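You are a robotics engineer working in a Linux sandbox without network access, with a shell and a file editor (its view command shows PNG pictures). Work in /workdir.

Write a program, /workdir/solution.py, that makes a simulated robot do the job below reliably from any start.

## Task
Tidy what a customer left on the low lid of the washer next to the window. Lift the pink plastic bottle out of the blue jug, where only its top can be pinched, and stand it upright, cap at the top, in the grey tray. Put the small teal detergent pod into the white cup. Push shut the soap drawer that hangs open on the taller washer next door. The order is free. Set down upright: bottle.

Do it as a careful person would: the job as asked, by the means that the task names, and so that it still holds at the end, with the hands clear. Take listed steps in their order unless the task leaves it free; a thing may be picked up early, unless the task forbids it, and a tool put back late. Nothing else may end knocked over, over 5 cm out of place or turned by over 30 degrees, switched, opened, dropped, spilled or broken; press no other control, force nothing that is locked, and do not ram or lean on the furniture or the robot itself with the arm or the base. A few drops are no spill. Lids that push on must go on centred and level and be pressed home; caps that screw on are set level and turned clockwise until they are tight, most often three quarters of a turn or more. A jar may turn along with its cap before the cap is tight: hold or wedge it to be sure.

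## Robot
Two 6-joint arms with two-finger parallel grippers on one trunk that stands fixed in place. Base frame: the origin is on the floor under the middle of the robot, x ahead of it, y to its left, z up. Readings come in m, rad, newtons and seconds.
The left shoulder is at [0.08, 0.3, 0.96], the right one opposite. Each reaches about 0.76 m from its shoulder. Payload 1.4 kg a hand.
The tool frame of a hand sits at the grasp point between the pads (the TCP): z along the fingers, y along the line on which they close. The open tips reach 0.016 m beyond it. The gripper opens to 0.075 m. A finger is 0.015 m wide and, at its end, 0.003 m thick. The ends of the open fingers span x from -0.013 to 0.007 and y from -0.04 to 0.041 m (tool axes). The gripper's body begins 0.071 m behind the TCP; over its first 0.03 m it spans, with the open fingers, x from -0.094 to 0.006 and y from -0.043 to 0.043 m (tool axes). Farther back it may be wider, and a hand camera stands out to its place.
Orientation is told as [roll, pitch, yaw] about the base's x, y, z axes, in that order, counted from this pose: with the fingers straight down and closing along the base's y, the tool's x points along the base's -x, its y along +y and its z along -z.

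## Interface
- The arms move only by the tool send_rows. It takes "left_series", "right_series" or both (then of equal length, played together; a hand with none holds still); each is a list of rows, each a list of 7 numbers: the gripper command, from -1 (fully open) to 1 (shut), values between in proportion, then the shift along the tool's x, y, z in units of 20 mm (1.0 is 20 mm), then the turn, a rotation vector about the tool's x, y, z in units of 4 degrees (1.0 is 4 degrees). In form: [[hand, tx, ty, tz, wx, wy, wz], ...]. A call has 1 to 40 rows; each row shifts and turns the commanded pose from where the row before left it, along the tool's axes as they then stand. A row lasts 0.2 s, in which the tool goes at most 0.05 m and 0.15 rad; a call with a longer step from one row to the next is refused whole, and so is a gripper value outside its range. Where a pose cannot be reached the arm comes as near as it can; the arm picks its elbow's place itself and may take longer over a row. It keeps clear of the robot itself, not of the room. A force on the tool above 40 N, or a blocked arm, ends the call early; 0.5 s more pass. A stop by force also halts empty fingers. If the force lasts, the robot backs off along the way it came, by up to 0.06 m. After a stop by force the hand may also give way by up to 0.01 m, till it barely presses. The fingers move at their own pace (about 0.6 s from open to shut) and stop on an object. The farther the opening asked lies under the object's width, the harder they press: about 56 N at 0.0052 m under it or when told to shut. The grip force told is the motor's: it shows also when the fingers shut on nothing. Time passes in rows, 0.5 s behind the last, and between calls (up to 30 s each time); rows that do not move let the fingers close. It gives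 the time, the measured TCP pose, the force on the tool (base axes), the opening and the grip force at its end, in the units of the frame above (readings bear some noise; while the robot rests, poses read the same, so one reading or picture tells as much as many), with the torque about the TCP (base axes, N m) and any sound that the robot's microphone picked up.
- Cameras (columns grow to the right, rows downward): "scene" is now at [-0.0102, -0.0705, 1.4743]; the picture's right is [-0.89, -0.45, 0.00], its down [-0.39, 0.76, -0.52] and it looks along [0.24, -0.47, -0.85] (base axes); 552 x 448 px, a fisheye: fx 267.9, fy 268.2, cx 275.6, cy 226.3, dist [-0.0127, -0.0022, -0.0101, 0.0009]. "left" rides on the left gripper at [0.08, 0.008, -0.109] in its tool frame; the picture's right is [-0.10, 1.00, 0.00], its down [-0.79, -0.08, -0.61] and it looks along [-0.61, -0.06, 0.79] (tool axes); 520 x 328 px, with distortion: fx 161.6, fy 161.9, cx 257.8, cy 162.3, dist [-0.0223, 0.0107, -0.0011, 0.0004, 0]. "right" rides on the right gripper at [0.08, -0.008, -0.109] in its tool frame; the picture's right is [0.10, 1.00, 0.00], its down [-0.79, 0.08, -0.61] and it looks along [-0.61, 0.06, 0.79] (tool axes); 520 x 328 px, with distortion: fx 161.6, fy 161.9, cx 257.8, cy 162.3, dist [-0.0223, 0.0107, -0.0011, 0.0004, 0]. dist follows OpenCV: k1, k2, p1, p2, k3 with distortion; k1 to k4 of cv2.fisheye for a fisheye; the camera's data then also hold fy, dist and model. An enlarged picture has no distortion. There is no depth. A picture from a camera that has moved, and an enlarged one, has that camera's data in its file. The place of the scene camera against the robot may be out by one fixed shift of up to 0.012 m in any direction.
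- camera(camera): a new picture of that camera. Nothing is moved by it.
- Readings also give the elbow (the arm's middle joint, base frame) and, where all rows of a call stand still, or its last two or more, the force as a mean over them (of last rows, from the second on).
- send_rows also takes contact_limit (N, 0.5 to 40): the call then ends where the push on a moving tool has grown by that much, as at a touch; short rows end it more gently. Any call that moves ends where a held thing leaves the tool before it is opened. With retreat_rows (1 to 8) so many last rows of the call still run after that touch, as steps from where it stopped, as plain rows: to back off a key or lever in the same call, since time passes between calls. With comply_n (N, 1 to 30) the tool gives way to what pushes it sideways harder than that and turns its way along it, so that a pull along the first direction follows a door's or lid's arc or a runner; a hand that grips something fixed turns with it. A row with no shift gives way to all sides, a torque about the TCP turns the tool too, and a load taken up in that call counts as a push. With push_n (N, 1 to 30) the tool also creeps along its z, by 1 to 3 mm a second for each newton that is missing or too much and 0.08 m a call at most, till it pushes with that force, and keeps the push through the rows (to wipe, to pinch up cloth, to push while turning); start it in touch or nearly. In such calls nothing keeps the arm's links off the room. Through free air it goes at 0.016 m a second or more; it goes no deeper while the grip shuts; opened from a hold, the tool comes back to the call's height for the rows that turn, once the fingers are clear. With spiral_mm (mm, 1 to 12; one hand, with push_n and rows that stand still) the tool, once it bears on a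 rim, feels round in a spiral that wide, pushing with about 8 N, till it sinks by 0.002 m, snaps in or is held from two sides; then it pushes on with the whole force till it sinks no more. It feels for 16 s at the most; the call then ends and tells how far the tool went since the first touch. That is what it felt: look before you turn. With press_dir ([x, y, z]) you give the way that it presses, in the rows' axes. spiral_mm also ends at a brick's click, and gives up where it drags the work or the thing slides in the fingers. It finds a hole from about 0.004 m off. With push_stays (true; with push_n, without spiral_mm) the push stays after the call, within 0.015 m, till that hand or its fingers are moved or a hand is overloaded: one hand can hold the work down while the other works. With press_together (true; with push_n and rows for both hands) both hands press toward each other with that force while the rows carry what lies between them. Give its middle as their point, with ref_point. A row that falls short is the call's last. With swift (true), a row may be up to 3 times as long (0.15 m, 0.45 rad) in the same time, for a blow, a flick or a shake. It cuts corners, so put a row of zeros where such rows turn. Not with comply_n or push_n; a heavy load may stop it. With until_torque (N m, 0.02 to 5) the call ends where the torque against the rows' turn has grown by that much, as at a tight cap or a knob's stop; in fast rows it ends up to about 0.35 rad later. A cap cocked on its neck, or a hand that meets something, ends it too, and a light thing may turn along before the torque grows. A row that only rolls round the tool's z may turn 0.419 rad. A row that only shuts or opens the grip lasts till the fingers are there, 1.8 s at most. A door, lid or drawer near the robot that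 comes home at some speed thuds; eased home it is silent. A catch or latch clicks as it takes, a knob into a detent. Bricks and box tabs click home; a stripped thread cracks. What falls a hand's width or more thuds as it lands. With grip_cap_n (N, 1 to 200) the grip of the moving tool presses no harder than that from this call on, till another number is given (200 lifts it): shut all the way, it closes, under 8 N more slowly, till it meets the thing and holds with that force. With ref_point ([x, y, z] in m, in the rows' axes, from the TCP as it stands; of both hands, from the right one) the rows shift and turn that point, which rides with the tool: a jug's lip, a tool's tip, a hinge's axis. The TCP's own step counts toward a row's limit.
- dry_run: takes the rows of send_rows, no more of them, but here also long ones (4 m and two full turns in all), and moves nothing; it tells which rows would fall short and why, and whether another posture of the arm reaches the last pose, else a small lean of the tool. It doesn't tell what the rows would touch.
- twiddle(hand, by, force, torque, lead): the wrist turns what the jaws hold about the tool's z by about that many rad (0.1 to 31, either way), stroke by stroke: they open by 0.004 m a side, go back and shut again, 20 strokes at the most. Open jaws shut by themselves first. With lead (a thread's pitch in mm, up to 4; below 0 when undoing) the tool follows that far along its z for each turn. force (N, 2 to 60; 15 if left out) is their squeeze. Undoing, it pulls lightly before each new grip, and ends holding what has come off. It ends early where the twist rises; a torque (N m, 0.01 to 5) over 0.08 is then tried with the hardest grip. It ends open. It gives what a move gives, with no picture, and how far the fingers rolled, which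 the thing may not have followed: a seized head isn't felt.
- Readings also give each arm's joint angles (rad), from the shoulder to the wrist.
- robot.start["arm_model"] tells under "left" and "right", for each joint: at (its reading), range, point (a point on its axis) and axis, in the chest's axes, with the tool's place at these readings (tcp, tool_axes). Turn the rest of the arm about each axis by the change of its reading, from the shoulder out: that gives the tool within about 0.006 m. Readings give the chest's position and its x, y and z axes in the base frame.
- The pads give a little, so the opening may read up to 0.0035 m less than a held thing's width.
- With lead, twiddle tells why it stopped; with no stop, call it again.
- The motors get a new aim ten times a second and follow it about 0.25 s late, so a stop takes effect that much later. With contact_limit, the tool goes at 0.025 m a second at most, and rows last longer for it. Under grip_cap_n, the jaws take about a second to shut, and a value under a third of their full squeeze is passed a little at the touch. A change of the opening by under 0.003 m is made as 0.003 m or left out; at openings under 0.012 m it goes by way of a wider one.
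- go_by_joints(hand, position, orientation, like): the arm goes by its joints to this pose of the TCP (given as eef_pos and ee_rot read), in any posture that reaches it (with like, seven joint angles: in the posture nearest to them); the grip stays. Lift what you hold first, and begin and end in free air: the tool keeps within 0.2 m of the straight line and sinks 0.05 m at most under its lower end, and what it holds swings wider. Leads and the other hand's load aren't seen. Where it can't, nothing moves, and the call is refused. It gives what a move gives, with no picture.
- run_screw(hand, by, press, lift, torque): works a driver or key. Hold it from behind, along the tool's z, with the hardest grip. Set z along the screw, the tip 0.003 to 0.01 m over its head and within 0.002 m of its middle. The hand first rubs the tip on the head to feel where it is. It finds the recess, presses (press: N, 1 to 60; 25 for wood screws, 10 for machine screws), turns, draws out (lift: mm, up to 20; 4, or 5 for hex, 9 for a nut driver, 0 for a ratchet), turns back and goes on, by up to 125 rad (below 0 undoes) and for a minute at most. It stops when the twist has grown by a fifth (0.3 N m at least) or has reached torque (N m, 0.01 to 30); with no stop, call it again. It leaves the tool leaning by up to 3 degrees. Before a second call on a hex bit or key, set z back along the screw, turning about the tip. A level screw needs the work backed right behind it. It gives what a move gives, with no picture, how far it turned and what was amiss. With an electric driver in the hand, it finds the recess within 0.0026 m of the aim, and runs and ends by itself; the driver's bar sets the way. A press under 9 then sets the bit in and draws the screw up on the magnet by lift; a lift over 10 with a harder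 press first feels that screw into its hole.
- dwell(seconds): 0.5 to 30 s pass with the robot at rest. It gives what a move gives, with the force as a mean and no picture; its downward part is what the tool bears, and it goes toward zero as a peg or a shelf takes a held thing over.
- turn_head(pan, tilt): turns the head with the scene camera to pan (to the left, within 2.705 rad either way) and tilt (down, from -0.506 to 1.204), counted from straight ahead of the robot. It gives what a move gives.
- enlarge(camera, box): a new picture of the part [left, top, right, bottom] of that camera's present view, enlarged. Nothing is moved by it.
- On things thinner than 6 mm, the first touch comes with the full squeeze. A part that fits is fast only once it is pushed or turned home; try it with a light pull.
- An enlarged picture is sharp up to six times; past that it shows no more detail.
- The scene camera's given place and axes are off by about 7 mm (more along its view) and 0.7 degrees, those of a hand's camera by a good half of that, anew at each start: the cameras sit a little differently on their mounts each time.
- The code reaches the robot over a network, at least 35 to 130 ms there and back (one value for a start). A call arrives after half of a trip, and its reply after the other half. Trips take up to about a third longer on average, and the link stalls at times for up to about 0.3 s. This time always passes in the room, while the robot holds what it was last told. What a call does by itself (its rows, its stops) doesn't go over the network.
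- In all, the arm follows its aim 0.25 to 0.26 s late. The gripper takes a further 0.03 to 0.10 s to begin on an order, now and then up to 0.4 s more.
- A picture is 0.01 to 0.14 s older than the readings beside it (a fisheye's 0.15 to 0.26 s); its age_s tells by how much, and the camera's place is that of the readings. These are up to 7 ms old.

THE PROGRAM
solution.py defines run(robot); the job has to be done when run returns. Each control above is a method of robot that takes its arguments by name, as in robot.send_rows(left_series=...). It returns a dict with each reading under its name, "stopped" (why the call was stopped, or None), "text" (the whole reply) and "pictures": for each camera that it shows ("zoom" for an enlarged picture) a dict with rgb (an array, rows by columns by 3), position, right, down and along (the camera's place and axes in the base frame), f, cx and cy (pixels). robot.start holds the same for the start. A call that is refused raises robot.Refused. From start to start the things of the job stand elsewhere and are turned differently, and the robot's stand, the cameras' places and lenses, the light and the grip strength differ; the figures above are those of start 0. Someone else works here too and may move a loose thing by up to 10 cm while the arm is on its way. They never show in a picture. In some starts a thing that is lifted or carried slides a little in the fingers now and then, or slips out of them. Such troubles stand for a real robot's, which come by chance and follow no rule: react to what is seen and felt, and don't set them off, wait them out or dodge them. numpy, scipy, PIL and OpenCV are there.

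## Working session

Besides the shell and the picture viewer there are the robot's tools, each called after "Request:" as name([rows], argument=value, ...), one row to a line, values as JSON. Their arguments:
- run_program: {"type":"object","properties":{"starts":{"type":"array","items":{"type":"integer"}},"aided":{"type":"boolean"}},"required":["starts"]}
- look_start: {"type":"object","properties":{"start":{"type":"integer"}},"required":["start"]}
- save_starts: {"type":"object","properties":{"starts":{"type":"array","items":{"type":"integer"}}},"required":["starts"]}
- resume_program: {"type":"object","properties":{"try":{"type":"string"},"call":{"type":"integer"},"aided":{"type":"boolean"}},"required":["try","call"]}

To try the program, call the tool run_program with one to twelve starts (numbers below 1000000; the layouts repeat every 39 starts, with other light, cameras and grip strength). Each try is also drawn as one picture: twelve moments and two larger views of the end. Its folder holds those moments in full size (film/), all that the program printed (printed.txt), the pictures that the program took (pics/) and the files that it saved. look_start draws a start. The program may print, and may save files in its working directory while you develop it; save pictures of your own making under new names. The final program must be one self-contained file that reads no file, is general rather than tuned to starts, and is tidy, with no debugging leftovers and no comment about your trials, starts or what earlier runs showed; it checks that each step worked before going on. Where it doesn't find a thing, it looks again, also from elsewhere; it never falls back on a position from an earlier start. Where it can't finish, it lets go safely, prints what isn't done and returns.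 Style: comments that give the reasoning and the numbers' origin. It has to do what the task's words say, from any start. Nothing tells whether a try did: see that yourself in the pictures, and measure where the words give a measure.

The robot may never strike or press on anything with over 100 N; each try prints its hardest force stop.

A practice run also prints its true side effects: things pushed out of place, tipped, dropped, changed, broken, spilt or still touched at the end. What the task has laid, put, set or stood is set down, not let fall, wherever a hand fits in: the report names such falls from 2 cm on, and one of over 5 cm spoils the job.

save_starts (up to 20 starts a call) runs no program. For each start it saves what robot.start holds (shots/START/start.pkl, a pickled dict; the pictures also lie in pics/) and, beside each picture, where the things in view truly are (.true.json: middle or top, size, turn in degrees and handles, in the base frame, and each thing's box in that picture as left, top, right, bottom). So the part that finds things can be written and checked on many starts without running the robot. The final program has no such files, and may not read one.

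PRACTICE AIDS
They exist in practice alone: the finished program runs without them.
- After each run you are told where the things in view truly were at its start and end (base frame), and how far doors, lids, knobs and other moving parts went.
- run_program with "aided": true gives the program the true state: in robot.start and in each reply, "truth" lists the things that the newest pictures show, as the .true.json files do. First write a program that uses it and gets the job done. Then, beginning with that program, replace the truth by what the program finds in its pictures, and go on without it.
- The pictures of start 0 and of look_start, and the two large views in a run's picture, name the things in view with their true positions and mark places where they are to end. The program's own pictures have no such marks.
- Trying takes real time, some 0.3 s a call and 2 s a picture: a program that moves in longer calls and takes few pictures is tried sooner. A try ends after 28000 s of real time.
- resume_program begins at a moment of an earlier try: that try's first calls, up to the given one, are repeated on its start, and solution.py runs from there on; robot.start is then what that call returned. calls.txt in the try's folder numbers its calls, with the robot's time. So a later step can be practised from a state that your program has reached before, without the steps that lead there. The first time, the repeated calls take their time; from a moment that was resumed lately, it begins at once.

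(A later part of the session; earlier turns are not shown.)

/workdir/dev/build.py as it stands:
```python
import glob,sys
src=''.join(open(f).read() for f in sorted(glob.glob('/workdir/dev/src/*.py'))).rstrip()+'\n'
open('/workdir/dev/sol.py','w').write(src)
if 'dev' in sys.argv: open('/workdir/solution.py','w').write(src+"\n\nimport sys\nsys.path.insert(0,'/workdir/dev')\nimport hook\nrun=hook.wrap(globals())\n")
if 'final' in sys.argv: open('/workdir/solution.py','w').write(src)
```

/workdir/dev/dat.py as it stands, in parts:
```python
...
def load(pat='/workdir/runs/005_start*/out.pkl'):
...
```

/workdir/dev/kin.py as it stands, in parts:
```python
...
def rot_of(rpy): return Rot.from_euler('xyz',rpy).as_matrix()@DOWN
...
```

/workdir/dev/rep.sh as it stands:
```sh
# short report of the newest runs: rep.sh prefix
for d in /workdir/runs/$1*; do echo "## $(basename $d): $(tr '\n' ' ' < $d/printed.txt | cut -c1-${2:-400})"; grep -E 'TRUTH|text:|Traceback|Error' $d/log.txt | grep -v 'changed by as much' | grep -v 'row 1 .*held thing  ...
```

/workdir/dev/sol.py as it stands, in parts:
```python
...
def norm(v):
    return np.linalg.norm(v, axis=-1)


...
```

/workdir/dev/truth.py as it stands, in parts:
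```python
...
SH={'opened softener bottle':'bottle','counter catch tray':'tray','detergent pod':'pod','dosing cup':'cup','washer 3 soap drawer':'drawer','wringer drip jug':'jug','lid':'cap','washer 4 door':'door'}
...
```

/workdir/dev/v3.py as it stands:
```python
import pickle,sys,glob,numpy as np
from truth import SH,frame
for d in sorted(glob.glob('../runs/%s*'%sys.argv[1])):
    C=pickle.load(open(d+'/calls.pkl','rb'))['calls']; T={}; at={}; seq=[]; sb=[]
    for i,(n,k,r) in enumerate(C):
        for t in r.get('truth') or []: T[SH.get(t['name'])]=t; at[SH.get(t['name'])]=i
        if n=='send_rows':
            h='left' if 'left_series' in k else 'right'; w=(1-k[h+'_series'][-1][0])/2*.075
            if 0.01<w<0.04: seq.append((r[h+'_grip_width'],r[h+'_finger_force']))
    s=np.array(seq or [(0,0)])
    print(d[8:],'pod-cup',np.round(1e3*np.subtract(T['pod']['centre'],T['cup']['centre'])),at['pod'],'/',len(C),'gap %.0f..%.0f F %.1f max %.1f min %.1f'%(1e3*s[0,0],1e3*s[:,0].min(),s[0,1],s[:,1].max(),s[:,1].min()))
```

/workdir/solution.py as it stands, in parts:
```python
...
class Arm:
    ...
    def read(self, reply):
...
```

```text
truly, at the end (base frame, m): opened softener bottle middle [0.676, 0.176, 1.008], turned -55.0 degrees; counter catch tray middle [0.706, 0.177, 0.935], turned 110.0 degrees; dosing cup middle [0.662, -0.229, 0.948], turned 30.0 degrees; washer 3 soap drawer middle [0.589, 0.332, 0.794], slid to -0.0 (shut 0.0, open 0.15); washer 3 rinse key middle [0.505, 0.627, 0.927], slid to -0.0 (shut 0.0, open 0.003); washer 3 start key middle [0.52, 0.503, 0.934], slid to -0.0 (shut 0.0, open 0.003); washer 3 cold key middle [0.507, 0.662, 0.959], slid to -0.0 (shut 0.0, open 0.003); washer 3 quick key middle [0.502, 0.661, 0.927], slid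 to -0.0 (shut 0.0, open 0.003); washer 3 stop key middle [0.526, 0.453, 0.934], slid to -0.0 (shut 0.0, open 0.003); washer 3 warm key middle [0.503, 0.695, 0.959], slid to -0.0 (shut 0.0, open 0.003); washer 3 gentle key middle [0.498, 0.695, 0.927], slid to -0.0 (shut 0.0, open 0.003); washer 3 hot key middle [0.499, 0.729, 0.959], slid to -0.0 (shut 0.0, open 0.003); washer 3 normal key middle [0.494, 0.729, 0.927], slid to -0.0 (shut 0.0, open 0.003); washer 4 soap drawer middle [0.666, -0.354, 0.794], slid to 0.0 (shut 0.0, open 0.15); washer 3 vault lock middle [0.515, 0.845, 0.93], turned to 0.0 degrees (shut 0.0, open 90.0)
truly, parts that move: washer 3 soap drawer slides from 0 (shut) to 150 (open) mm: 100 at the start, -0 to 100 on the way, -0 at the end; washer 3 stop key slides from 0 (shut) to 3 (open) mm: -0 at the start, -0 to -0 on the way, -0 at the end; washer 3 start key slides from 0 (shut) to 3 (open) mm: -0 at the start, -0 to -0 on the way, -0 at the end; washer 4 soap drawer slides from 0 (shut) to 150 (open) mm: 0 at the start, 0 to 0 on the way, 0 at the end; washer 4 door turns from 0 (shut) to 92 (open) degrees: 0 at the start, 0 to 0 on the way, 0 at the end; washer 3 door turns from 0 (shut) to 112 (open) degrees: 0 at the start, 0 to 0 on the way, 0 at the end; washer 3 vault lock turns from 0 (shut) to 90 (open) degrees: 0 at the start, 0 to 0 on the way, 0 at the end; washer 3 rinse key slides from 0 (shut) to 3 (open) mm: -0 at the start, -0 to -0 on the way, -0 at the end
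All done.

start 424: the program ran to its end; ended at 201 s after 127 calls; force stops 0; side effects: none; picture: runs/027_start424/film.png
truly, at the start (base frame, m): opened softener bottle middle [0.642, -0.209, 1.008], turned -97.0 degrees; counter catch tray middle [0.628, 0.019, 0.935], turned -3.0 degrees; detergent pod middle [0.557, -0.189, 0.914], turned -4.0 degrees; dosing cup middle [0.594, -0.411, 0.948], turned 124.0 degrees; washer 3 soap drawer middle [0.517, 0.217, 0.794], slid to 0.1 (shut 0.0, open 0.15); washer 3 start key middle [0.589, 0.387, 0.934], slid to -0.0 (shut 0.0, open 0.003); washer 4 soap drawer middle [0.536, -0.48, 0.794], slid to 0.0 (shut 0.0, open 0.15); wringer drip jug middle [0.642, -0.209, 0.97], turned -97.0 degrees; washer 3 rinse key middle [0.603, 0.511, 0.927], slid to -0.0 (shut 0.0, open 0.003); washer 3 quick key middle [0.606, 0.545, 0.927], slid to -0.0 (shut 0.0, open 0.003); washer 3 cold key middle [0.612, 0.544, 0.959], slid to -0.0 (shut 0.0, open 0.003); lid middle [0.642, -0.209, 1.099], turned -97.0 degrees; washer 4 door middle [0.519, -0.206, 0.572], turned to 0.0 degrees (shut 0.0, open 92.0); washer 3 gentle key middle [0.61, 0.579, 0.927], slid to -0.0 (shut 0.0, open 0.003); washer 3 warm key middle [0.616, 0.578, 0.959], slid to -0.0 (shut 0.0, open 0.003); washer 3 normal key middle [0.614, 0.612, 0.927], slid to -0.0 (shut 0.0, open 0.003)
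truly, at the end (base frame, m): opened softener bottle middle [0.635, 0.015, 1.008], turned -72.0 degrees; counter catch tray middle [0.628, 0.019, 0.935], turned -3.0 degrees; detergent pod middle [0.592, -0.413, 0.93]; dosing cup middle [0.595, -0.413, 0.948], turned 119.0 degrees; washer 3 soap drawer middle [0.617, 0.205, 0.794], slid to -0.0 (shut 0.0, open 0.15); washer 4 soap drawer middle [0.536, -0.48, 0.794], slid to 0.0 (shut 0.0, open 0.15); washer 3 rinse key middle [0.603, 0.511, 0.927], slid to -0.0 (shut 0.0, open 0.003); washer 3 start key middle [0.589, 0.387, 0.934], slid to -0.0 (shut 0.0, open 0.003); washer 3 cold key middle [0.612, 0.544, 0.959], slid to -0.0 (shut 0.0, open 0.003); washer 3 quick key middle [0.606, 0.545, 0.927], slid to -0.0 (shut 0.0, open 0.003); washer 3 stop key middle [0.583, 0.337, 0.934], slid to -0.0 (shut 0.0, open 0.003); washer 3 warm key middle [0.616, 0.578, 0.959], slid to -0.0 (shut 0.0, open 0.003); washer 3 gentle key middle [0.61, 0.579, 0.927], slid to -0.0 (shut 0.0, open 0.003); washer 3 hot key middle [0.62, 0.612, 0.959], slid to -0.0 (shut 0.0, open 0.003); washer 3 normal key middle [0.614, 0.612, 0.927], slid to -0.0 (shut 0.0, open 0.003); wringer drip jug middle [0.642, -0.208, 0.97], turned -97.0 degrees
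truly, parts that move: washer 3 soap drawer slides from 0 (shut) to 150 (open) mm: 100 at the start, -0 to 100 on the way, -0 at the end; washer 3 start key slides from 0 (shut) to 3 (open) mm: -0 at the start, -0 to -0 on the way, -0 at the end; washer 4 soap drawer slides from 0 (shut) to 150 (open) mm: 0 at the start, 0 to 0 on the way, 0 at the end; washer 3 rinse key slides from 0 (shut) to 3 (open) mm: -0 at the start, -0 to -0 on the way, -0 at the end; washer 3 quick key slides from 0 (shut) to 3 (open) mm: -0 at the start, -0 to -0 on the way, -0 at the end; washer 3 cold key slides from 0 (shut) to 3 (open) mm: -0 at the start, -0 to -0 on the way, -0 at the end; washer 4 door turns from 0 (shut) to 92 (open) degrees: 0 at the start, 0 to 0 on the way, 0 at the end; washer 3 gentle key slides from 0 (shut) to 3 (open) mm: -0 at the start, -0 to -0 on the way, -0 at the end
All done.

start 425: the program ran to its end; ended at 257 s after 180 calls; force stops 0; side effects: none; picture: runs/027_start425/film.png
truly, at the start (base frame, m): opened softener bottle middle [0.691, -0.132, 1.008], turned -84.0 degrees; counter catch tray middle [0.704, 0.108, 0.935], turned 13.0 degrees; detergent pod middle [0.719, -0.217, 0.914], turned -5.0 degrees; dosing cup middle [0.702, -0.339, 0.948], turned -83.0 degrees; washer 3 soap drawer middle [0.468, 0.298, 0.794], slid to 0.1 (shut 0.0, open 0.15); washer 3 stop key middle [0.505, 0.43, 0.934], slid to -0.0 (shut 0.0, open 0.003); washer 3 start key middle [0.499, 0.48, 0.934], slid to -0.0 (shut 0.0, open 0.003); washer 4 soap drawer middle [0.644, -0.377, 0.794], slid to 0.0 (shut 0.0, open 0.15); wringer drip jug middle [0.691, -0.132, 0.97], turned -84.0 degrees; washer 3 rinse key middle [0.485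, 0.604, 0.927], slid to -0.0 (shut 0.0, open 0.003); washer 3 quick key middle [0.481, 0.637, 0.927], slid to -0.0 (shut 0.0, open 0.003); washer 3 cold key middle [0.486, 0.638, 0.959], slid to -0.0 (shut 0.0, open 0.003); washer 4 door middle [0.565, -0.114, 0.572], turned to 0.0 degrees (shut 0.0, open 92.0); lid middle [0.691, -0.132, 1.099], turned -84.0 degrees; washer 3 gentle key middle [0.477, 0.671, 0.927], slid to -0.0 (shut 0.0, open 0.003); washer 3 warm key middle [0.482, 0.672, 0.959], slid to -0.0 (shut 0.0, open 0.003)
truly, at the end (base frame, m): opened softener bottle middle [0.7, 0.075, 1.008], turned -68.0 degrees; counter catch tray middle [0.704, 0.108, 0.935], turned 13.0 degrees; dosing cup middle [0.703, -0.34, 0.948], turned -84.0 degrees; washer 3 soap drawer middle [0.568, 0.309, 0.794], slid to 0.0 (shut 0.0, open 0.15); washer 3 rinse key middle [0.485, 0.604, 0.927], slid to -0.0 (shut 0.0, open 0.003); washer 3 cold key middle [0.486, 0.638, 0.959], slid to -0.0 (shut 0.0, open 0.003); washer 3 quick key middle [0.481, 0.637, 0.927], slid to -0.0 (shut 0.0, open 0.003); washer 3 start key middle [0.499, 0.48, 0.934], slid to -0.0 (shut 0.0, open 0.003); washer 3 warm key middle [0.482, 0.672, 0.959], slid to -0.0 (shut 0.0, open 0.003); washer 3 gentle key middle [0.477, 0.671, 0.927], slid to -0.0 (shut 0.0, open 0.003); washer 3 hot key middle [0.478, 0.706, 0.959], slid to -0.0 (shut 0.0, open 0.003); washer 3 normal key middle [0.473, 0.705, 0.927], slid to -0.0 (shut 0.0, open 0.003); washer 3 stop key middle [0.505, 0.43, 0.934], slid to -0.0 (shut 0.0, open 0.003); washer 4 soap drawer middle [0.644, -0.377, 0.794], slid to 0.0 (shut 0.0, open 0.15); washer 3 vault lock middle [0.495, 0.821, 0.93], turned to 0.0 degrees (shut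 0.0, open 90.0); wringer drip jug middle [0.687, -0.133, 0.97], turned -84.0 degrees
truly, parts that move: washer 3 soap drawer slides from 0 (shut) to 150 (open) mm: 100 at the start, 0 to 100 on the way, 0 at the end; washer 3 stop key slides from 0 (shut) to 3 (open) mm: -0 at the start, -0 to -0 on the way, -0 at the end; washer 3 start key slides from 0 (shut) to 3 (open) mm: -0 at the start, -0 to -0 on the way, -0 at the end; washer 4 soap drawer slides from 0 (shut) to 150 (open) mm: 0 at the start, 0 to 0 on the way, 0 at the end; washer 3 rinse key slides from 0 (shut) to 3 (open) mm: -0 at the start, -0 to -0 on the way, -0 at the end; washer 3 quick key slides from 0 (shut) to 3 (open) mm: -0 at the start, -0 to -0 on the way, -0 at the end; washer 3 cold key slides from 0 (shut) to 3 (open) mm: -0 at the start, -0 to -0 on the way, -0 at the end; washer 4 door turns from 0 (shut) to 92 (open) degrees: 0 at the start, 0 to 0 on the way, 0 at the end
All done.

start 426: the program ran to its end; ended at 232 s after 168 calls; force stops 0; side effects: none; picture: runs/027_start426/film.png
truly, at the start (base frame, m): opened softener bottle middle [0.72, -0.172, 1.008], turned -86.0 degrees; counter catch tray middle [0.679, 0.051, 0.935], turned -43.0 degrees; detergent pod middle [0.653, -0.283, 0.914], turned 130.0 degrees; dosing cup middle [0.703, -0.415, 0.948], turned 139.0 degrees; washer 3 soap drawer middle [0.517, 0.287, 0.794], slid to 0.1 (shut 0.0, open 0.15); washer 3 stop key middle [0.56, 0.417, 0.934], slid to -0.0 (shut 0.0, open 0.003); washer 3 start key middle [0.557, 0.467, 0.934], slid to -0.0 (shut 0.0, open 0.003); washer 4 soap drawer middle [0.659, -0.396, 0.794], slid to 0.0 (shut 0.0, open 0.15); wringer drip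 jug middle [0.72, -0.172, 0.97], turned -86.0 degrees; washer 4 door middle [0.593, -0.129, 0.572], turned to 0.0 degrees (shut 0.0, open 92.0); lid middle [0.72, -0.172, 1.099], turned -86.0 degrees; washer 3 door middle [0.551, 0.56, 0.572], turned to 0.0 degrees (shut 0.0, open 112.0)
truly, at the end (base frame, m): opened softener bottle middle [0.661, 0.034, 1.008], turned -69.0 degrees; counter catch tray middle [0.679, 0.051, 0.935], turned -43.0 degrees; detergent pod middle [0.704, -0.417, 0.932]; dosing cup middle [0.708, -0.417, 0.948], turned 136.0 degrees; washer 3 soap drawer middle [0.617, 0.293, 0.794], slid to -0.0 (shut 0.0, open 0.15); washer 3 start key middle [0.557, 0.467, 0.934], slid to -0.0 (shut 0.0, open 0.003); washer 3 rinse key middle [0.548, 0.592, 0.927], slid to -0.0 (shut 0.0, open 0.003); washer 3 stop key middle [0.56, 0.417, 0.934], slid to -0.0 (shut 0.0, open 0.003); washer 3 cold key middle [0.551, 0.626, 0.959], slid to -0.0 (shut 0.0, open 0.003); washer 3 quick key middle [0.546, 0.626, 0.927], slid to -0.0 (shut 0.0, open 0.003); washer 3 warm key middle [0.549, 0.66, 0.959], slid to -0.0 (shut 0.0, open 0.003); washer 3 gentle key middle [0.544, 0.66, 0.927], slid to -0.0 (shut 0.0, open 0.003); washer 3 hot key middle [0.547, 0.694, 0.959], slid to -0.0 (shut 0.0, open 0.003); washer 3 normal key middle [0.542, 0.694, 0.927], slid to -0.0 (shut 0.0, open 0.003); washer 4 soap drawer middle [0.659, -0.396, 0.794], slid to 0.0 (shut 0.0, open 0.15); wringer drip jug middle [0.716, -0.173, 0.97], turned -86.0 degrees
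truly, parts that move: washer 3 soap drawer slides from 0 (shut) to 150 (open) mm: 100 at the start, -0 to 100 on the way, -0 at the end; washer 3 stop key slides from 0 (shut) to 3 (open) mm: -0 at the start, -0 to -0 on the way, -0 at the end; washer 3 start key slides from 0 (shut) to 3 (open) mm: -0 at the start, -0 to -0 on the way, -0 at the end; washer 4 soap drawer slides from 0 (shut) to 150 (open) mm: 0 at the start, 0 to 0 on the way, 0 at the end; washer 4 door turns from 0 (shut) to 92 (open) degrees: 0 at the start, 0 to 0 on the way, 0 at the end; washer 3 door turns from 0 (shut) to 112 (open) degrees: 0 at the start, 0 to 0 on the way, 0 at the end; washer 3 rinse key slides from 0 (shut) to 3 (open) mm: -0 at the start, -0 to -0 on the way, -0 at the end; washer 3 cold key slides from 0 (shut) to 3 (open) mm: -0 at the start, -0 to -0 on the way, -0 at the end
All done.

start 427: the program ran to its end; ended at 230 s after 161 calls; force stops 0; side effects: none; picture: runs/027_start427/film.png
truly, at the start (base frame, m): opened softener bottle middle [0.642, -0.128, 1.008], turned -93.0 degrees; counter catch tray middle [0.631, 0.049, 0.935], turned -19.0 degrees; detergent pod middle [0.648, -0.231, 0.914], turned 9.0 degrees; dosing cup middle [0.667, -0.313, 0.948], turned 16.0 degrees; washer 3 soap drawer middle [0.486, 0.259, 0.794], slid to 0.1 (shut 0.0, open 0.15); washer 3 start key middle [0.546, 0.434, 0.934], slid to -0.0 (shut 0.0, open 0.003); washer 4 soap drawer middle [0.553, -0.435, 0.794], slid to 0.0 (shut 0.0, open 0.15); wringer drip jug middle [0.642, -0.128, 0.97], turned -93.0 degrees; washer 3 rinse key middle [0.551, 0.559, 0.927], slid to -0.0 (shut 0.0, open 0.003); washer 3 quick key middle [0.553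, 0.593, 0.927], slid to -0.0 (shut 0.0, open 0.003); washer 3 cold key middle [0.558, 0.592, 0.959], slid to -0.0 (shut 0.0, open 0.003); washer 4 door middle [0.517, -0.163, 0.572], turned to 0.0 degrees (shut 0.0, open 92.0); lid middle [0.642, -0.128, 1.099], turned -93.0 degrees; washer 3 gentle key middle [0.554, 0.627, 0.927], slid to -0.0 (shut 0.0, open 0.003); washer 3 door middle [0.55, 0.526, 0.572], turned to 0.0 degrees (shut 0.0, open 112.0); washer 4 stop key middle [0.807, -0.179, 0.971], slid to -0.0 (shut 0.0, open 0.003)
truly, at the end (base frame, m): opened softener bottle middle [0.628, 0.034, 1.008], turned -79.0 degrees; counter catch tray middle [0.631, 0.049, 0.935], turned -19.0 degrees; dosing cup middle [0.596, -0.354, 0.948], turned 22.0 degrees; washer 3 soap drawer middle [0.586, 0.254, 0.794], slid to -0.0 (shut 0.0, open 0.15); washer 3 start key middle [0.546, 0.434, 0.934], slid to -0.0 (shut 0.0, open 0.003); washer 3 rinse key middle [0.551, 0.559, 0.927], slid to -0.0 (shut 0.0, open 0.003); washer 3 stop key middle [0.544, 0.384, 0.934], slid to -0.0 (shut 0.0, open 0.003); washer 3 cold key middle [0.558, 0.592, 0.959], slid to -0.0 (shut 0.0, open 0.003); washer 3 quick key middle [0.553, 0.593, 0.927], slid to -0.0 (shut 0.0, open 0.003); washer 3 warm key middle [0.559, 0.626, 0.959], slid to -0.0 (shut 0.0, open 0.003); washer 3 gentle key middle [0.554, 0.627, 0.927], slid to -0.0 (shut 0.0, open 0.003); washer 4 soap drawer middle [0.553, -0.435, 0.794], slid to 0.0 (shut 0.0, open 0.15); washer 3 hot key middle [0.561, 0.66, 0.959], slid to -0.0 (shut 0.0, open 0.003); washer 3 normal key middle [0.556, 0.661, 0.927], slid to -0.0 (shut 0.0, open 0.003)
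truly, parts that move: washer 3 soap drawer slides from 0 (shut) to 150 (open) mm: 100 at the start, -0 to 100 on the way, -0 at the end; washer 3 start key slides from 0 (shut) to 3 (open) mm: -0 at the start, -0 to -0 on the way, -0 at the end; washer 4 soap drawer slides from 0 (shut) to 150 (open) mm: 0 at the start, 0 to 0 on the way, 0 at the end; washer 3 rinse key slides from 0 (shut) to 3 (open) mm: -0 at the start, -0 to -0 on the way, -0 at the end; washer 3 quick key slides from 0 (shut) to 3 (open) mm: -0 at the start, -0 to -0 on the way, -0 at the end; washer 3 cold key slides from 0 (shut) to 3 (open) mm: -0 at the start, -0 to -0 on the way, -0 at the end; washer 4 door turns from 0 (shut) to 92 (open) degrees: 0 at the start, 0 to 0 on the way, 0 at the end; washer 3 gentle key slides from 0 (shut) to 3 (open) mm: -0 at the start, -0 to -0 on the way, -0 at the end
Looking again: not found: cup.
All done.

start 428: the program ran to its end; ended at 219 s after 143 calls; force stops 0; side effects: none; picture: runs/027_start428/film.png
truly, at the start (base frame, m): opened softener bottle middle [0.67, -0.218, 1.008], turned -95.0 degrees; counter catch tray middle [0.679, 0.022, 0.935], turned -31.0 degrees; detergent pod middle [0.624, -0.338, 0.914], turned -26.0 degrees; dosing cup middle [0.705, -0.366, 0.948], turned -167.0 degrees; washer 3 soap drawer middle [0.532, 0.229, 0.794], slid to 0.1 (shut 0.0, open 0.15); washer 3 start key middle [0.597, 0.402, 0.934], slid to -0.0 (shut 0.0, open 0.003); washer 4 soap drawer middle [0.576, -0.467, 0.794], slid to 0.0 (shut 0.0, open 0.15); wringer drip jug middle [0.67, -0.218, 0.97], turned -95.0 degrees; washer 3 rinse key middle [0.606, 0.526, 0.927], slid to -0.0 (shut 0.0, open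 0.003); washer 3 quick key middle [0.609, 0.56, 0.927], slid to -0.0 (shut 0.0, open 0.003); washer 3 cold key middle [0.614, 0.56, 0.959], slid to -0.0 (shut 0.0, open 0.003); lid middle [0.67, -0.218, 1.099], turned -95.0 degrees; washer 4 door middle [0.548, -0.194, 0.572], turned to 0.0 degrees (shut 0.0, open 92.0); washer 3 gentle key middle [0.611, 0.594, 0.927], slid to -0.0 (shut 0.0, open 0.003); washer 3 hot key middle [0.619, 0.628, 0.959], slid to -0.0 (shut 0.0, open 0.003); washer 3 door middle [0.604, 0.494, 0.572], turned to 0.0 degrees (shut 0.0, open 112.0)
truly, at the end (base frame, m): opened softener bottle middle [0.677, 0.007, 1.008], turned -75.0 degrees; counter catch tray middle [0.679, 0.022, 0.935], turned -31.0 degrees; dosing cup middle [0.707, -0.367, 0.948], turned -166.0 degrees; washer 3 soap drawer middle [0.631, 0.221, 0.794], slid to 0.0 (shut 0.0, open 0.15); washer 4 soap drawer middle [0.576, -0.467, 0.794], slid to 0.0 (shut 0.0, open 0.15); washer 3 start key middle [0.597, 0.402, 0.934], slid to -0.0 (shut 0.0, open 0.003); washer 3 rinse key middle [0.606, 0.526, 0.927], slid to -0.0 (shut 0.0, open 0.003); washer 3 cold key middle [0.614, 0.56, 0.959], slid to -0.0 (shut 0.0, open 0.003); washer 3 quick key middle [0.609, 0.56, 0.927], slid to -0.0 (shut 0.0, open 0.003); washer 3 stop key middle [0.593, 0.352, 0.934], slid to -0.0 (shut 0.0, open 0.003); washer 3 warm key middle [0.617, 0.594, 0.959], slid to -0.0 (shut 0.0, open 0.003); washer 3 gentle key middle [0.611, 0.594, 0.927], slid to -0.0 (shut 0.0, open 0.003); washer 3 hot key middle [0.619, 0.628, 0.959], slid to -0.0 (shut 0.0, open 0.003); washer 3 normal key middle [0.614, 0.628, 0.927], slid to -0.0 (shut 0.0, open 0.003); wringer drip jug middle [0.668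, -0.219, 0.97], turned -95.0 degrees
truly, parts that move: washer 3 soap drawer slides from 0 (shut) to 150 (open) mm: 100 at the start, 0 to 100 on the way, 0 at the end; washer 3 start key slides from 0 (shut) to 3 (open) mm: -0 at the start, -0 to -0 on the way, -0 at the end; washer 4 soap drawer slides from 0 (shut) to 150 (open) mm: 0 at the start, 0 to 0 on the way, 0 at the end; washer 3 rinse key slides from 0 (shut) to 3 (open) mm: -0 at the start, -0 to -0 on the way, -0 at the end; washer 3 quick key slides from 0 (shut) to 3 (open) mm: -0 at the start, -0 to -0 on the way, -0 at the end; washer 3 cold key slides from 0 (shut) to 3 (open) mm: -0 at the start, -0 to -0 on the way, -0 at the end; washer 4 door turns from 0 (shut) to 92 (open) degrees: 0 at the start, 0 to 0 on the way, 0 at the end; washer 3 gentle key slides from 0 (shut) to 3 (open) mm: -0 at the start, -0 to -0 on the way, -0 at the end
All done.
```

```bash
cd /workdir/dev; bash rep.sh 027 60 5; python v3.py 027; grep -E '==|!!|TRUTH' ../runs/027_start427/log.txt | cut -c1-110; python build.py final; cp ../solution.py final_027.py
```

```text
## 027_start417: All done. 
## 027_start418: All done. 
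 96 140.3 TRUTH cup [-4. -1. 0.] 0
## 027_start419: All done. 
 84 132.0 TRUTH cup [-6. 0. 0.] 0
107 169.9 TRUTH jug [-6. 0. 0.] 0
110 173.0 TRUTH jug [ 4. -1. 0.] 0
111 173.8 TRUTH jug [4. 0. 0.] 0
## 027_start420: All done. 
 67 101.8 TRUTH cup [ 1. -1. 8.] 0
 68 102.9 TRUTH cup [ 1. 0. 12.] 1
 69 103.8 TRUTH cup [-1. 0. 10.] 0
 70 104.7 TRUTH cup [-14. 48. 12.] 4
 71 107.7 TRUTH cup [ -1. 3. -14.] 3
## 027_start421: All done. 
## 027_start422: All done. 
## 027_start423: All done. 
## 027_start424: All done. 
 96 156.7 TRUTH bottle [-8. -2. 1.] 3
 96 156.7 TRUTH jug [-9. -1. 0.] 0
 99 159.6 TRUTH jug [4. 0. 0.] 0
## 027_start425: All done. 
 62 99.5 TRUTH pod [-9. -1. 1.] None
 65 102.7 TRUTH pod [-16. -3. 1.] None
 67 104.8 TRUTH pod [-21. -7. 0.] None
 68 106.4 TRUTH pod [-19. -8. 0.] None
 69 108.0 TRUTH pod [-20. -3. 0.] None
## 027_start426: All done. 
 98 138.8 TRUTH cup [ 5. -2. 0.] 0
126 180.3 TRUTH jug [-4. -1. 0.] 0
## 027_start427: Looking again: not found: cup. All done. 
 40 79.8 TRUTH cup [-53. -29. 0.] 0
 41 83.3 TRUTH cup [-20. -10. 0.] 0
111 170.0 TRUTH jug [2. 4. 0.] 0
## 027_start428: All done. 
027_start417 pod-cup [  5.  -3. -17.] 149 / 150 gap 27..27 F 2.8 max 3.1 min 2.1
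027_start418 pod-cup [ -5.   0. -18.] 162 / 163 gap 27..26 F 3.4 max 3.4 min 1.9
027_start419 pod-cup [ -2.   1. -19.] 148 / 149 gap 27..27 F 2.9 max 2.9 min 1.2
027_start420 pod-cup [ -4.   0. -18.] 240 / 241 gap 28..24 F 2.3 max 3.1 min 1.6
027_start421 pod-cup [  4.  -1. -17.] 145 / 146 gap 27..27 F 2.7 max 2.8 min 1.7
027_start422 pod-cup [ -7.  -1. -16.] 144 / 145 gap 28..28 F 3.2 max 3.2 min 1.7
027_start423 pod-cup [  4.   0. -18.] 149 / 150 gap 26..26 F 2.8 max 3.4 min 2.2
027_start424 pod-cup [ -3.   0. -18.] 126 / 127 gap 26..26 F 2.9 max 3.4 min 1.5
027_start425 pod-cup [  0.   0. -17.] 179 / 180 gap 27..27 F 3.3 max 3.4 min 2.3
027_start426 pod-cup [ -4.   0. -16.] 167 / 168 gap 26..19 F 2.1 max 2.6 min 1.0
027_start427 pod-cup [ -1.   1. -19.] 160 / 161 gap 27..24 F 2.2 max 4.4 min 2.2
027_start428 pod-cup [  5.  -2. -18.] 142 / 143 gap 27..27 F 2.7 max 2.7 min 1.8
 10   17.6 == shut_drawer
 34   70.2 == put_pod_in_cup
 40   79.8    TRUTH cup [-53. -29.   0.] 0
 41   83.3    TRUTH cup [-20. -10.   0.] 0
 43   84.1 !! Trouble('not found: cup')
 46   90.9 == move_bottle
 75  123.2 == stand
101  157.9 == put_pod_in_cup
111  170.0    TRUTH jug [2. 4. 0.] 0
156  215.8 == look_down
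```

```bash
cd /workdir; ls runs | wc -l; grep -il 'slip' runs/*/printed.txt | while read f; do echo "$f: $(grep -i slip $f | head -3 | tr '\n' ' ' | cut -c1-160)"; done; head -30 dev/faults_off.py | cut -c1-170
```

```text
123
runs/018_start83/printed.txt: Looking again: the pod slipped out of the fingers. 
runs/018_start93/printed.txt: Looking again: the pod slipped out of the fingers. 
runs/020_start119/printed.txt: Looking again: the pod slipped out of the fingers. 
runs/020_start122/printed.txt: Looking again: the pod slipped out of the fingers. 
runs/020_start126/printed.txt: Looking again: the bottle slipped out of the fingers. 
runs/020_start130/printed.txt: Looking again: the bottle slipped out of the fingers. 
runs/020_start139/printed.txt: Looking again: the bottle slipped out of the fingers. 
runs/023_start398/printed.txt: Looking again: the pod slipped out of the fingers. 
"""dev only: injects faults to exercise the recovery code"""
import numpy as np
KEY={2:[.688,-.144],5:[.72,-.093],9:[.706,-.13],13:[.687,-.116],22:[.756,-.194],27:[.657,-.333],28:[.699,-.238],34:[.642,-.209]}
def install(G,patch,rec,log):
    L=[k for k,v in KEY.items() if np.allclose(v,rec.T['bottle']['centre'][:2],atol=.0015)]
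    if not L: return
    L=L[0]; Job,Arm=G['Job'],G['Arm']; st={'n':0}
    def slip(name,nth):
        def mk(f):
            def g(self,*a,**k):
                f(self,*a,**k)
                if self.carries(name):
                    st['n']+=1
                    if st['n']==nth:
                        log('FAULT slip',name,self.held().place)
                        rec.send_rows(**{self.side+'_series':[[-0.4,0,0,0,0,0,0]]}); rec.send_rows(**{self.side+'_series':[self.row()]})
            return g
        patch(Arm,'glide',mk)
    def block(name):
        def mk(f):
            def g(self,arm,target,plan):
                if arm.carries(name): self.tried[name]=G['TRIES']; raise G['Trouble']('injected')
                return f(self,arm,target,plan)
            return g
        patch(Job,'close_in',mk)
    if L==2: slip('pod',2)
    if L==5: slip('pod',4)
    if L==9: slip('bottle',2)
    if L==13: slip('bottle',5)
    if L==22: slip('bottle',4)
```

```bash
cd /workdir; for r in 018_start83 018_start93; do echo "## $r"; grep -B7 -m1 '!!.*slipped' runs/$r/log.txt | cut -c1-170; done; echo; grep -h -E 'load \[' runs/02[5-7]*/log.txt | wc -l; cat > dev/z2.py <<'EOF'
# how the truth of the held thing moves in the tool frame (aided runs)
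import pickle,glob,numpy as np
from kin import rot_of
from truth import SH
for d in sorted(glob.glob('../runs/0[12]*/calls.pkl')):
    if d[8:11] in('020','021') or d[8:11]<'016': continue
    C=pickle.load(open(d,'rb'))['calls']; seq={}
    for i,(n,k,r) in enumerate(C):
        if n!='send_rows': continue
        for h in('left','right'):
            if 0.03<r[h+'_grip_width']<0.04 and r[h+'_finger_force']>20:
                for t in r.get('truth') or []:
                    if t['name']=='lid':
                        seq.setdefault(h,[]).append((np.array(t['centre'])-r[h+'_eef_pos'])@rot_of(r[h+'_ee_rot']))
    for h,s in seq.items():
        s=np.array(s); m=np.linalg.norm(s-s[0],axis=1).max()
        if m>0.006: print(d[8:-10],h,len(s),'max move %.0f'%(1e3*m),np.round(1e3*(s[-1]-s[0])))
EOF
cd dev; python z2.py
```

```text
## 018_start83
 69  117.1   glide right n7 at [0.047 0.091 0.921] p42 b0.80 err [ 0.3 -0.  -1.7] lead [ 1 -2 -4] F [-1. -1.  1.] gap 0.0639 0.1
 70  120.4   grip right n1 at [0.047 0.09  0.923] p42 b0.78 err  lead [ 0 -1 -5] F [1. 0. 1.] gap 0.0265 2.1
 74  123.8   glide right n4 at [0.044 0.09  0.93 ] p42 b0.80 err [-0.1 -0.3  0.4] lead [ 2 -2 11] F [7. 3. 1.] gap 0.0265 2.1
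 76  126.0   glide right n2 at [0.035 0.087 0.945] p43 b0.85 err [-1.8 -0.7 -1.7] lead [ 1 -2  9] F [-3. -1. -2.] gap 0.0265 1.9
 77  127.3   glide right n1 at [0.03  0.086 0.969] p44 b0.85 err [1.9 0.3 2.1] lead [-1 -2  6] F [6. 2. 0.] gap 0.0265 1.6
 78  128.7   glide right n1 at [0.018 0.081 0.991] p45 b0.88 err [ 0.2 -1.4  0.1] lead [-2 -1  6] F [ 5.  1. -1.] gap 0.0265 1.7
 80  134.7   travel right n2 at [ 0.084 -0.107  1.032] p77 b1.45 err [-2.3 -0.3 -6.9] lead [ 5 -4  0] F [-3. -0. -0.] gap 0.0265 0.7
 80  134.7 !! Trouble('the pod slipped out of the fingers')
## 018_start93
 52   86.8   glide right n4 at [ 0.051 -0.123  0.924] p27 b0.61 err [-1.4  0.1 -0.2] lead [ 0 -2  3] F [-4. -1. -2.] gap 0.064 0.1
 53   92.4   grip right n1 at [ 0.052 -0.123  0.929] p27 b0.59 err  lead [-1 -2 -1] F [ 0. -0.  1.] gap 0.0285 1.5
 54   93.2   glide right n1 at [ 0.053 -0.123  0.929] p27 b0.59 err [-0.1  0.3 -1.9] lead [-1 -2  0] F [-2.  0. -0.] gap 0.0285 1.4
 56   95.2   glide right n2 at [ 0.052 -0.123  0.948] p29 b0.59 err [-0.3  0.6 -0.1] lead [ 1 -3  9] F [ 5.  1. -1.] gap 0.0283 1.5
 57   96.4   glide right n1 at [ 0.053 -0.124  0.972] p30 b0.53 err [ 0.6 -0.8  2.1] lead [ 0 -2  7] F [-8. -1. -4.] gap 0.0283 1.4
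 58   97.6   glide right n1 at [ 0.053 -0.124  0.992] p31 b0.45 err [-0.1 -0.5 -1.6] lead [ 0 -1  8] F [-10.  -3.  -6.] gap 0.0283 1.4
 60  103.4   travel right n2 at [ 0.086 -0.285  1.031] p77 b1.54 err [-1.2  0.1 -8.2] lead [ 1 -5  1] F [-6.  3. -2.] gap 0.0283 0.8
 60  103.4 !! Trouble('the pod slipped out of the fingers')

270
016_start30 right 20 max move 7 [ 1. -6. -1.]
016_start35 right 25 max move 6 [ 3. -1. -0.]
017_start53 right 24 max move 9 [ 3. -6. -1.]
018_start84 right 27 max move 9 [ 3. -6. -1.]
018_start87 right 28 max move 14 [ 3. -9. -2.]
018_start88 right 29 max move 7 [0. 5. 1.]
018_start91 right 30 max move 7 [ 2. -2.  0.]
018_start93 right 30 max move 9 [ 3. -4. -3.]
018_start98 right 24 max move 6 [ 2.  0. -1.]
019_start106 right 23 max move 6 [ 2. -3. -1.]
019_start114 right 27 max move 7 [ 3. -1.  1.]
019_start115 right 25 max move 12 [1. 3. 4.]
019_start116 right 21 max move 16 [ 3. -9. -2.]
019_start93 right 23 max move 8 [ 3. -2. -3.]
022_start204 right 20 max move 14 [ 3. -9. -2.]
024_start392 right 23 max move 7 [ 3. -2.  1.]
025_start392 right 24 max move 6 [ 3. -3. -1.]
025_start398 right 29 max move 6 [ 2.  1. -1.]
025_start403 right 24 max move 8 [ 2. -4.  0.]
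025_start404 right 24 max move 8 [ 2. -6. -0.]
026_start405 right 26 max move 9 [ 3. -5. -3.]
026_start406 right 16 max move 6 [0. 5. 0.]
026_start408 left 28 max move 8 [ 1. -5. -0.]
026_start409 right 24 max move 7 [3. 3. 0.]
026_start415 right 21 max move 15 [ 3. -8. -2.]
027_start420 right 24 max move 9 [-1. -8. -1.]
027_start421 right 21 max move 6 [3. 3. 0.]
027_start426 right 30 max move 6 [3. 2. 1.]
027_start427 right 26 max move 11 [1. 5. 4.]
027_start428 right 20 max move 15 [  3. -10.  -1.]
```

```bash
cd /workdir; sed -n '/    def review/,/    def survey/p' solution.py; sed -n '/    def confirm/,/    def close_in/p' solution.py; tail -12 solution.py; grep -n -i -E 'start [0-9]|trial run|earlier|debug|TODO|open\(|pickle|truth|sys\b' solution.py; python -c "import ast;ast.parse(open('solution.py').read())"; wc solution.py; python -m pyflakes solution.py 2>&1 | head -3
```

```text
    def review(self, view, enough):
        """Checks the things against a picture from above, and seeks those that are missing."""
        for name in LOOSE_THINGS:
            if name == "pod" and name in self.missing() and "cup" in self.things:
                self.look_into_cup(view)
            if name in self.things or name in self.missing():
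                self.things[name] = whereabouts(view, name, self.bodies(), enough)
                if not self.things[name]:
                    del self.things[name]

    def forget_moved(self, view):
        """Forgets the things that a working hand's picture shows to have left their places.

        From so low, against the window, glare and shadow shift an outline by up to 6 mm, and
        clutter can pass for a thing. So where it has gone is left to a look from above.
        """
        bodies = self.bodies()
        for name in self.things.keys() & LOOSE_THINGS:
            place = self.things[name].place
            # From farther off, a shift of 10 cm doesn't bring even the tray up to the hand.
            if norm((place - view.place)[:2]) < 0.3:
                body = whereabouts(view, name, bodies, 0.55)
                if not body or norm(np.cross(body.place - place, unit(place - view.eye))) > 0.008:
                    del self.things[name]

    def look_into_cup(self, view):
        """Deep in the cup the pod shows at the near rim; hanging in the mouth, it fills that."""
        middle, rim = (through_mouth(view, self.things["cup"], "pod", self.bodies(), nearer)
                       for nearer in (0, 0.3))
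        if rim > 0.003:  # a sliver will do: an empty cup shows no teal at all
            self.pod_in = "mouth" if middle > 0.45 else "cup"

    def survey(self):
    def confirm(self, arm, target, after_travel=False):
        """Makes sure of the hand's pose and of what is around it; tells if anything was moved."""
        known = dict(self.things)
        if after_travel or arm.carries("bottle"):
            self.survey()
        view = self.look(arm, AFTER_TRAVEL if after_travel else AFTER_GLIDE, target)
        if view is None and target and not arm.carries("bottle"):
            arm.measured = arm.load is not None  # an empty hand is measured anew
            raise Trouble(f"the {arm.side} hand doesn't make out what is before it")
        if view and target != "drawer":
            self.forget_moved(view)
        # What vanishes is sought anew, a bystander once and the target three times. If it keeps
        # vanishing when the hand comes near, that is glare or the hand's shadow.
        for name in known.keys() - self.things.keys():
            self.lost[name] += 1
            if self.lost[name] > (3 if name == target else 1):
                self.things[name] = known[name]
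        self.need(*known)
        return any(norm(self.things[name].place - body.place) > 0.006
                   for name, body in known.items())

    def close_in(self, arm, target, plan):
            self.park_both()


def run(robot):
    job = None
    try:
        job = Job(robot)
        job.work()
    except (Trouble, robot.Refused) as trouble:
        print(f"Giving up: {trouble}.")
    left = job.left if job else STEPS.keys() - {"cup"}
    print("Not done: " + "; ".join(STEPS[name] for name in left) if left else "All done.")
 2023 12136 98638 solution.py
python3.13: No module named pyflakes
```

Request:
run_program(starts=[5113,12877,23454,40961,77020,150338,286715,391204,508663,647189,803542,971906])

```text
start 5113: the program ran to its end; ended at 219 s after 157 calls; force stops 0; side effects: none; picture: runs/028_start5113/film.png
truly, at the start (base frame, m): opened softener bottle middle [0.683, -0.226, 1.008], turned -91.0 degrees; counter catch tray middle [0.725, -0.028, 0.935], turned 144.0 degrees; detergent pod middle [0.694, -0.337, 0.914], turned 52.0 degrees; dosing cup middle [0.578, -0.312, 0.948], turned 107.0 degrees; washer 3 soap drawer middle [0.517, 0.266, 0.794], slid to 0.1 (shut 0.0, open 0.15); washer 3 stop key middle [0.57, 0.393, 0.934], slid to -0.0 (shut 0.0, open 0.003); washer 3 start key middle [0.571, 0.443, 0.934], slid to -0.0 (shut 0.0, open 0.003); washer 4 soap drawer middle [0.606, -0.425, 0.794], slid to 0.0 (shut 0.0, open 0.15); wringer drip jug middle [0.683, -0.226, 0.97], turned -91.0 degrees; washer 3 rinse key middle [0.571, 0.568, 0.927], slid to -0.0 (shut 0.0, open 0.003); lid middle [0.683, -0.226, 1.099], turned -91.0 degrees; washer 4 door middle [0.561, -0.154, 0.572], turned to 0.0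 degrees (shut 0.0, open 92.0); washer 3 door middle [0.572, 0.536, 0.572], turned to 0.0 degrees (shut 0.0, open 112.0)
truly, at the end (base frame, m): opened softener bottle middle [0.714, -0.047, 1.008], turned -77.0 degrees; counter catch tray middle [0.725, -0.028, 0.935], turned 144.0 degrees; dosing cup middle [0.574, -0.314, 0.948], turned 107.0 degrees; washer 3 soap drawer middle [0.617, 0.265, 0.794], slid to -0.0 (shut 0.0, open 0.15); washer 3 start key middle [0.571, 0.443, 0.934], slid to -0.0 (shut 0.0, open 0.003); washer 3 rinse key middle [0.571, 0.568, 0.927], slid to -0.0 (shut 0.0, open 0.003); washer 3 stop key middle [0.57, 0.393, 0.934], slid to -0.0 (shut 0.0, open 0.003); washer 3 cold key middle [0.577, 0.602, 0.959], slid to -0.0 (shut 0.0, open 0.003); washer 3 quick key middle [0.572, 0.602, 0.927], slid to -0.0 (shut 0.0, open 0.003); washer 3 warm key middle [0.578, 0.636, 0.959], slid to -0.0 (shut 0.0, open 0.003); washer 3 gentle key middle [0.572, 0.636, 0.927], slid to -0.0 (shut 0.0, open 0.003); washer 4 soap drawer middle [0.606, -0.425, 0.794], slid to 0.0 (shut 0.0, open 0.15); washer 3 hot key middle [0.578, 0.67, 0.959], slid to -0.0 (shut 0.0, open 0.003); washer 3 normal key middle [0.573, 0.67, 0.927], slid to -0.0 (shut 0.0, open 0.003); wringer drip jug middle [0.679, -0.227, 0.97], turned -91.0 degrees
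truly, parts that move: washer 3 soap drawer slides from 0 (shut) to 150 (open) mm: 100 at the start, -0 to 100 on the way, -0 at the end; washer 3 stop key slides from 0 (shut) to 3 (open) mm: -0 at the start, -0 to -0 on the way, -0 at the end; washer 3 start key slides from 0 (shut) to 3 (open) mm: -0 at the start, -0 to -0 on the way, -0 at the end; washer 4 soap drawer slides from 0 (shut) to 150 (open) mm: 0 at the start, 0 to 0 on the way, 0 at the end; washer 3 rinse key slides from 0 (shut) to 3 (open) mm: -0 at the start, -0 to -0 on the way, -0 at the end; washer 4 door turns from 0 (shut) to 92 (open) degrees: 0 at the start, 0 to 0 on the way, 0 at the end; washer 3 door turns from 0 (shut) to 112 (open) degrees: 0 at the start, 0 to 0 on the way, 0 at the end; washer 3 cold key slides from 0 (shut) to 3 (open) mm: -0 at the start, -0 to -0 on the way, -0 at the end
All done.

start 12877: the program ran to its end; ended at 242 s after 175 calls; force stops 0; side effects: none; picture: runs/028_start12877/film.png
truly, at the start (base frame, m): opened softener bottle middle [0.741, -0.057, 1.008], turned -87.0 degrees; counter catch tray middle [0.692, 0.121, 0.935], turned -93.0 degrees; detergent pod middle [0.614, -0.03, 0.914], turned 145.0 degrees; dosing cup middle [0.732, -0.184, 0.948], turned 42.0 degrees; washer 3 soap drawer middle [0.483, 0.266, 0.794], slid to 0.1 (shut 0.0, open 0.15); washer 3 stop key middle [0.527, 0.396, 0.934], slid to -0.0 (shut 0.0, open 0.003); washer 3 start key middle [0.524, 0.446, 0.934], slid to -0.0 (shut 0.0, open 0.003); washer 4 soap drawer middle [0.622, -0.417, 0.794], slid to 0.0 (shut 0.0, open 0.15); washer 4 door middle [0.558, -0.15, 0.572], turned to 0.0 degrees (shut 0.0, open 92.0); washer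 3 door middle [0.519, 0.539, 0.572], turned to 0.0 degrees (shut 0.0, open 112.0); wringer drip jug middle [0.741, -0.057, 0.97], turned -87.0 degrees
truly, at the end (base frame, m): opened softener bottle middle [0.664, 0.109, 1.008], turned -73.0 degrees; counter catch tray middle [0.692, 0.121, 0.935], turned -93.0 degrees; detergent pod middle [0.724, -0.184, 0.93]; dosing cup middle [0.728, -0.184, 0.948], turned 41.0 degrees; washer 3 soap drawer middle [0.583, 0.272, 0.794], slid to -0.0 (shut 0.0, open 0.15); washer 3 start key middle [0.524, 0.446, 0.934], slid to -0.0 (shut 0.0, open 0.003); washer 3 rinse key middle [0.516, 0.571, 0.927], slid to -0.0 (shut 0.0, open 0.003); washer 3 stop key middle [0.527, 0.396, 0.934], slid to -0.0 (shut 0.0, open 0.003); washer 3 cold key middle [0.519, 0.605, 0.959], slid to -0.0 (shut 0.0, open 0.003); washer 3 quick key middle [0.514, 0.605, 0.927], slid to -0.0 (shut 0.0, open 0.003); washer 3 warm key middle [0.518, 0.639, 0.959], slid to -0.0 (shut 0.0, open 0.003); washer 3 gentle key middle [0.512, 0.639, 0.927], slid to -0.0 (shut 0.0, open 0.003); washer 3 hot key middle [0.516, 0.673, 0.959], slid to -0.0 (shut 0.0, open 0.003); washer 3 normal key middle [0.511, 0.673, 0.927], slid to -0.0 (shut 0.0, open 0.003); washer 4 soap drawer middle [0.622, -0.417, 0.794], slid to 0.0 (shut 0.0, open 0.15); washer 3 vault lock middle [0.538, 0.788, 0.93], turned to 0.0 degrees (shut 0.0, open 90.0)
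truly, parts that move: washer 3 soap drawer slides from 0 (shut) to 150 (open) mm: 100 at the start, -0 to 100 on the way, -0 at the end; washer 3 stop key slides from 0 (shut) to 3 (open) mm: -0 at the start, -0 to -0 on the way, -0 at the end; washer 3 start key slides from 0 (shut) to 3 (open) mm: -0 at the start, -0 to -0 on the way, -0 at the end; washer 4 soap drawer slides from 0 (shut) to 150 (open) mm: 0 at the start, 0 to 0 on the way, 0 at the end; washer 4 door turns from 0 (shut) to 92 (open) degrees: 0 at the start, 0 to 0 on the way, 0 at the end; washer 3 door turns from 0 (shut) to 112 (open) degrees: 0 at the start, 0 to 0 on the way, 0 at the end; washer 3 rinse key slides from 0 (shut) to 3 (open) mm: -0 at the start, -0 to -0 on the way, -0 at the end; washer 3 cold key slides from 0 (shut) to 3 (open) mm: -0 at the start, -0 to -0 on the way, -0 at the end
All done.

start 23454: the program ran to its end; ended at 200 s after 144 calls; force stops 0; side effects: none; picture: runs/028_start23454/film.png
truly, at the start (base frame, m): opened softener bottle middle [0.664, -0.164, 1.008], turned -90.0 degrees; counter catch tray middle [0.633, 0.09, 0.935], turned 64.0 degrees; detergent pod middle [0.597, -0.273, 0.914], turned 151.0 degrees; dosing cup middle [0.66, -0.439, 0.948], turned -87.0 degrees; washer 3 soap drawer middle [0.489, 0.271, 0.794], slid to 0.1 (shut 0.0, open 0.15); washer 3 stop key middle [0.54, 0.399, 0.934], slid to -0.0 (shut 0.0, open 0.003); washer 3 start key middle [0.54, 0.449, 0.934], slid to -0.0 (shut 0.0, open 0.003); washer 4 soap drawer middle [0.592, -0.418, 0.794], slid to 0.0 (shut 0.0, open 0.15); wringer drip jug middle [0.664, -0.164, 0.97], turned -90.0 degrees; washer 3 rinse key middle [0.538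, 0.574, 0.927], slid to -0.0 (shut 0.0, open 0.003); lid middle [0.664, -0.164, 1.099], turned -90.0 degrees; washer 4 door middle [0.541, -0.148, 0.572], turned to 0.0 degrees (shut 0.0, open 92.0); washer 3 door middle [0.539, 0.542, 0.572], turned to 0.0 degrees (shut 0.0, open 112.0)
truly, at the end (base frame, m): opened softener bottle middle [0.629, 0.095, 1.008], turned -67.0 degrees; counter catch tray middle [0.633, 0.09, 0.935], turned 64.0 degrees; detergent pod middle [0.666, -0.439, 0.929]; dosing cup middle [0.664, -0.438, 0.948], turned -87.0 degrees; washer 3 soap drawer middle [0.589, 0.272, 0.794], slid to 0.0 (shut 0.0, open 0.15); washer 3 start key middle [0.54, 0.449, 0.934], slid to -0.0 (shut 0.0, open 0.003); washer 3 rinse key middle [0.538, 0.574, 0.927], slid to -0.0 (shut 0.0, open 0.003); washer 3 stop key middle [0.54, 0.399, 0.934], slid to -0.0 (shut 0.0, open 0.003); washer 3 cold key middle [0.543, 0.608, 0.959], slid to -0.0 (shut 0.0, open 0.003); washer 3 quick key middle [0.538, 0.608, 0.927], slid to -0.0 (shut 0.0, open 0.003); washer 3 warm key middle [0.543, 0.642, 0.959], slid to -0.0 (shut 0.0, open 0.003); washer 3 gentle key middle [0.538, 0.642, 0.927], slid to -0.0 (shut 0.0, open 0.003); washer 3 hot key middle [0.543, 0.676, 0.959], slid to -0.0 (shut 0.0, open 0.003); washer 3 normal key middle [0.538, 0.676, 0.927], slid to -0.0 (shut 0.0, open 0.003); washer 4 soap drawer middle [0.592, -0.418, 0.794], slid to 0.0 (shut 0.0, open 0.15); washer 3 vault lock middle [0.571, 0.789, 0.93], turned to 0.0 degrees (shut 0.0, open 90.0)
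truly, parts that move: washer 3 soap drawer slides from 0 (shut) to 150 (open) mm: 100 at the start, 0 to 100 on the way, 0 at the end; washer 3 stop key slides from 0 (shut) to 3 (open) mm: -0 at the start, -0 to -0 on the way, -0 at the end; washer 3 start key slides from 0 (shut) to 3 (open) mm: -0 at the start, -0 to -0 on the way, -0 at the end; washer 4 soap drawer slides from 0 (shut) to 150 (open) mm: 0 at the start, 0 to 0 on the way, 0 at the end; washer 3 rinse key slides from 0 (shut) to 3 (open) mm: -0 at the start, -0 to -0 on the way, -0 at the end; washer 4 door turns from 0 (shut) to 92 (open) degrees: 0 at the start, 0 to 0 on the way, 0 at the end; washer 3 door turns from 0 (shut) to 112 (open) degrees: 0 at the start, 0 to 0 on the way, 0 at the end; washer 3 cold key slides from 0 (shut) to 3 (open) mm: -0 at the start, -0 to -0 on the way, -0 at the end
All done.

start 40961: the program ran to its end; ended at 333 s after 222 calls; force stops 0; side effects: none; picture: runs/028_start40961/film.png
truly, at the start (base frame, m): opened softener bottle middle [0.688, -0.144, 1.008], turned -86.0 degrees; counter catch tray middle [0.714, 0.061, 0.935], turned 23.0 degrees; detergent pod middle [0.719, -0.255, 0.914], turned 178.0 degrees; dosing cup middle [0.711, -0.334, 0.948], turned 159.0 degrees; washer 3 soap drawer middle [0.485, 0.274, 0.794], slid to 0.1 (shut 0.0, open 0.15); washer 3 stop key middle [0.527, 0.404, 0.934], slid to -0.0 (shut 0.0, open 0.003); washer 3 start key middle [0.524, 0.454, 0.934], slid to -0.0 (shut 0.0, open 0.003); washer 4 soap drawer middle [0.632, -0.408, 0.794], slid to 0.0 (shut 0.0, open 0.15); wringer drip jug middle [0.688, -0.144, 0.97], turned -86.0 degrees; washer 4 door middle [0.565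, -0.142, 0.572], turned to 0.0 degrees (shut 0.0, open 92.0); lid middle [0.688, -0.144, 1.099], turned -86.0 degrees; washer 3 door middle [0.517, 0.547, 0.572], turned to 0.0 degrees (shut 0.0, open 112.0)
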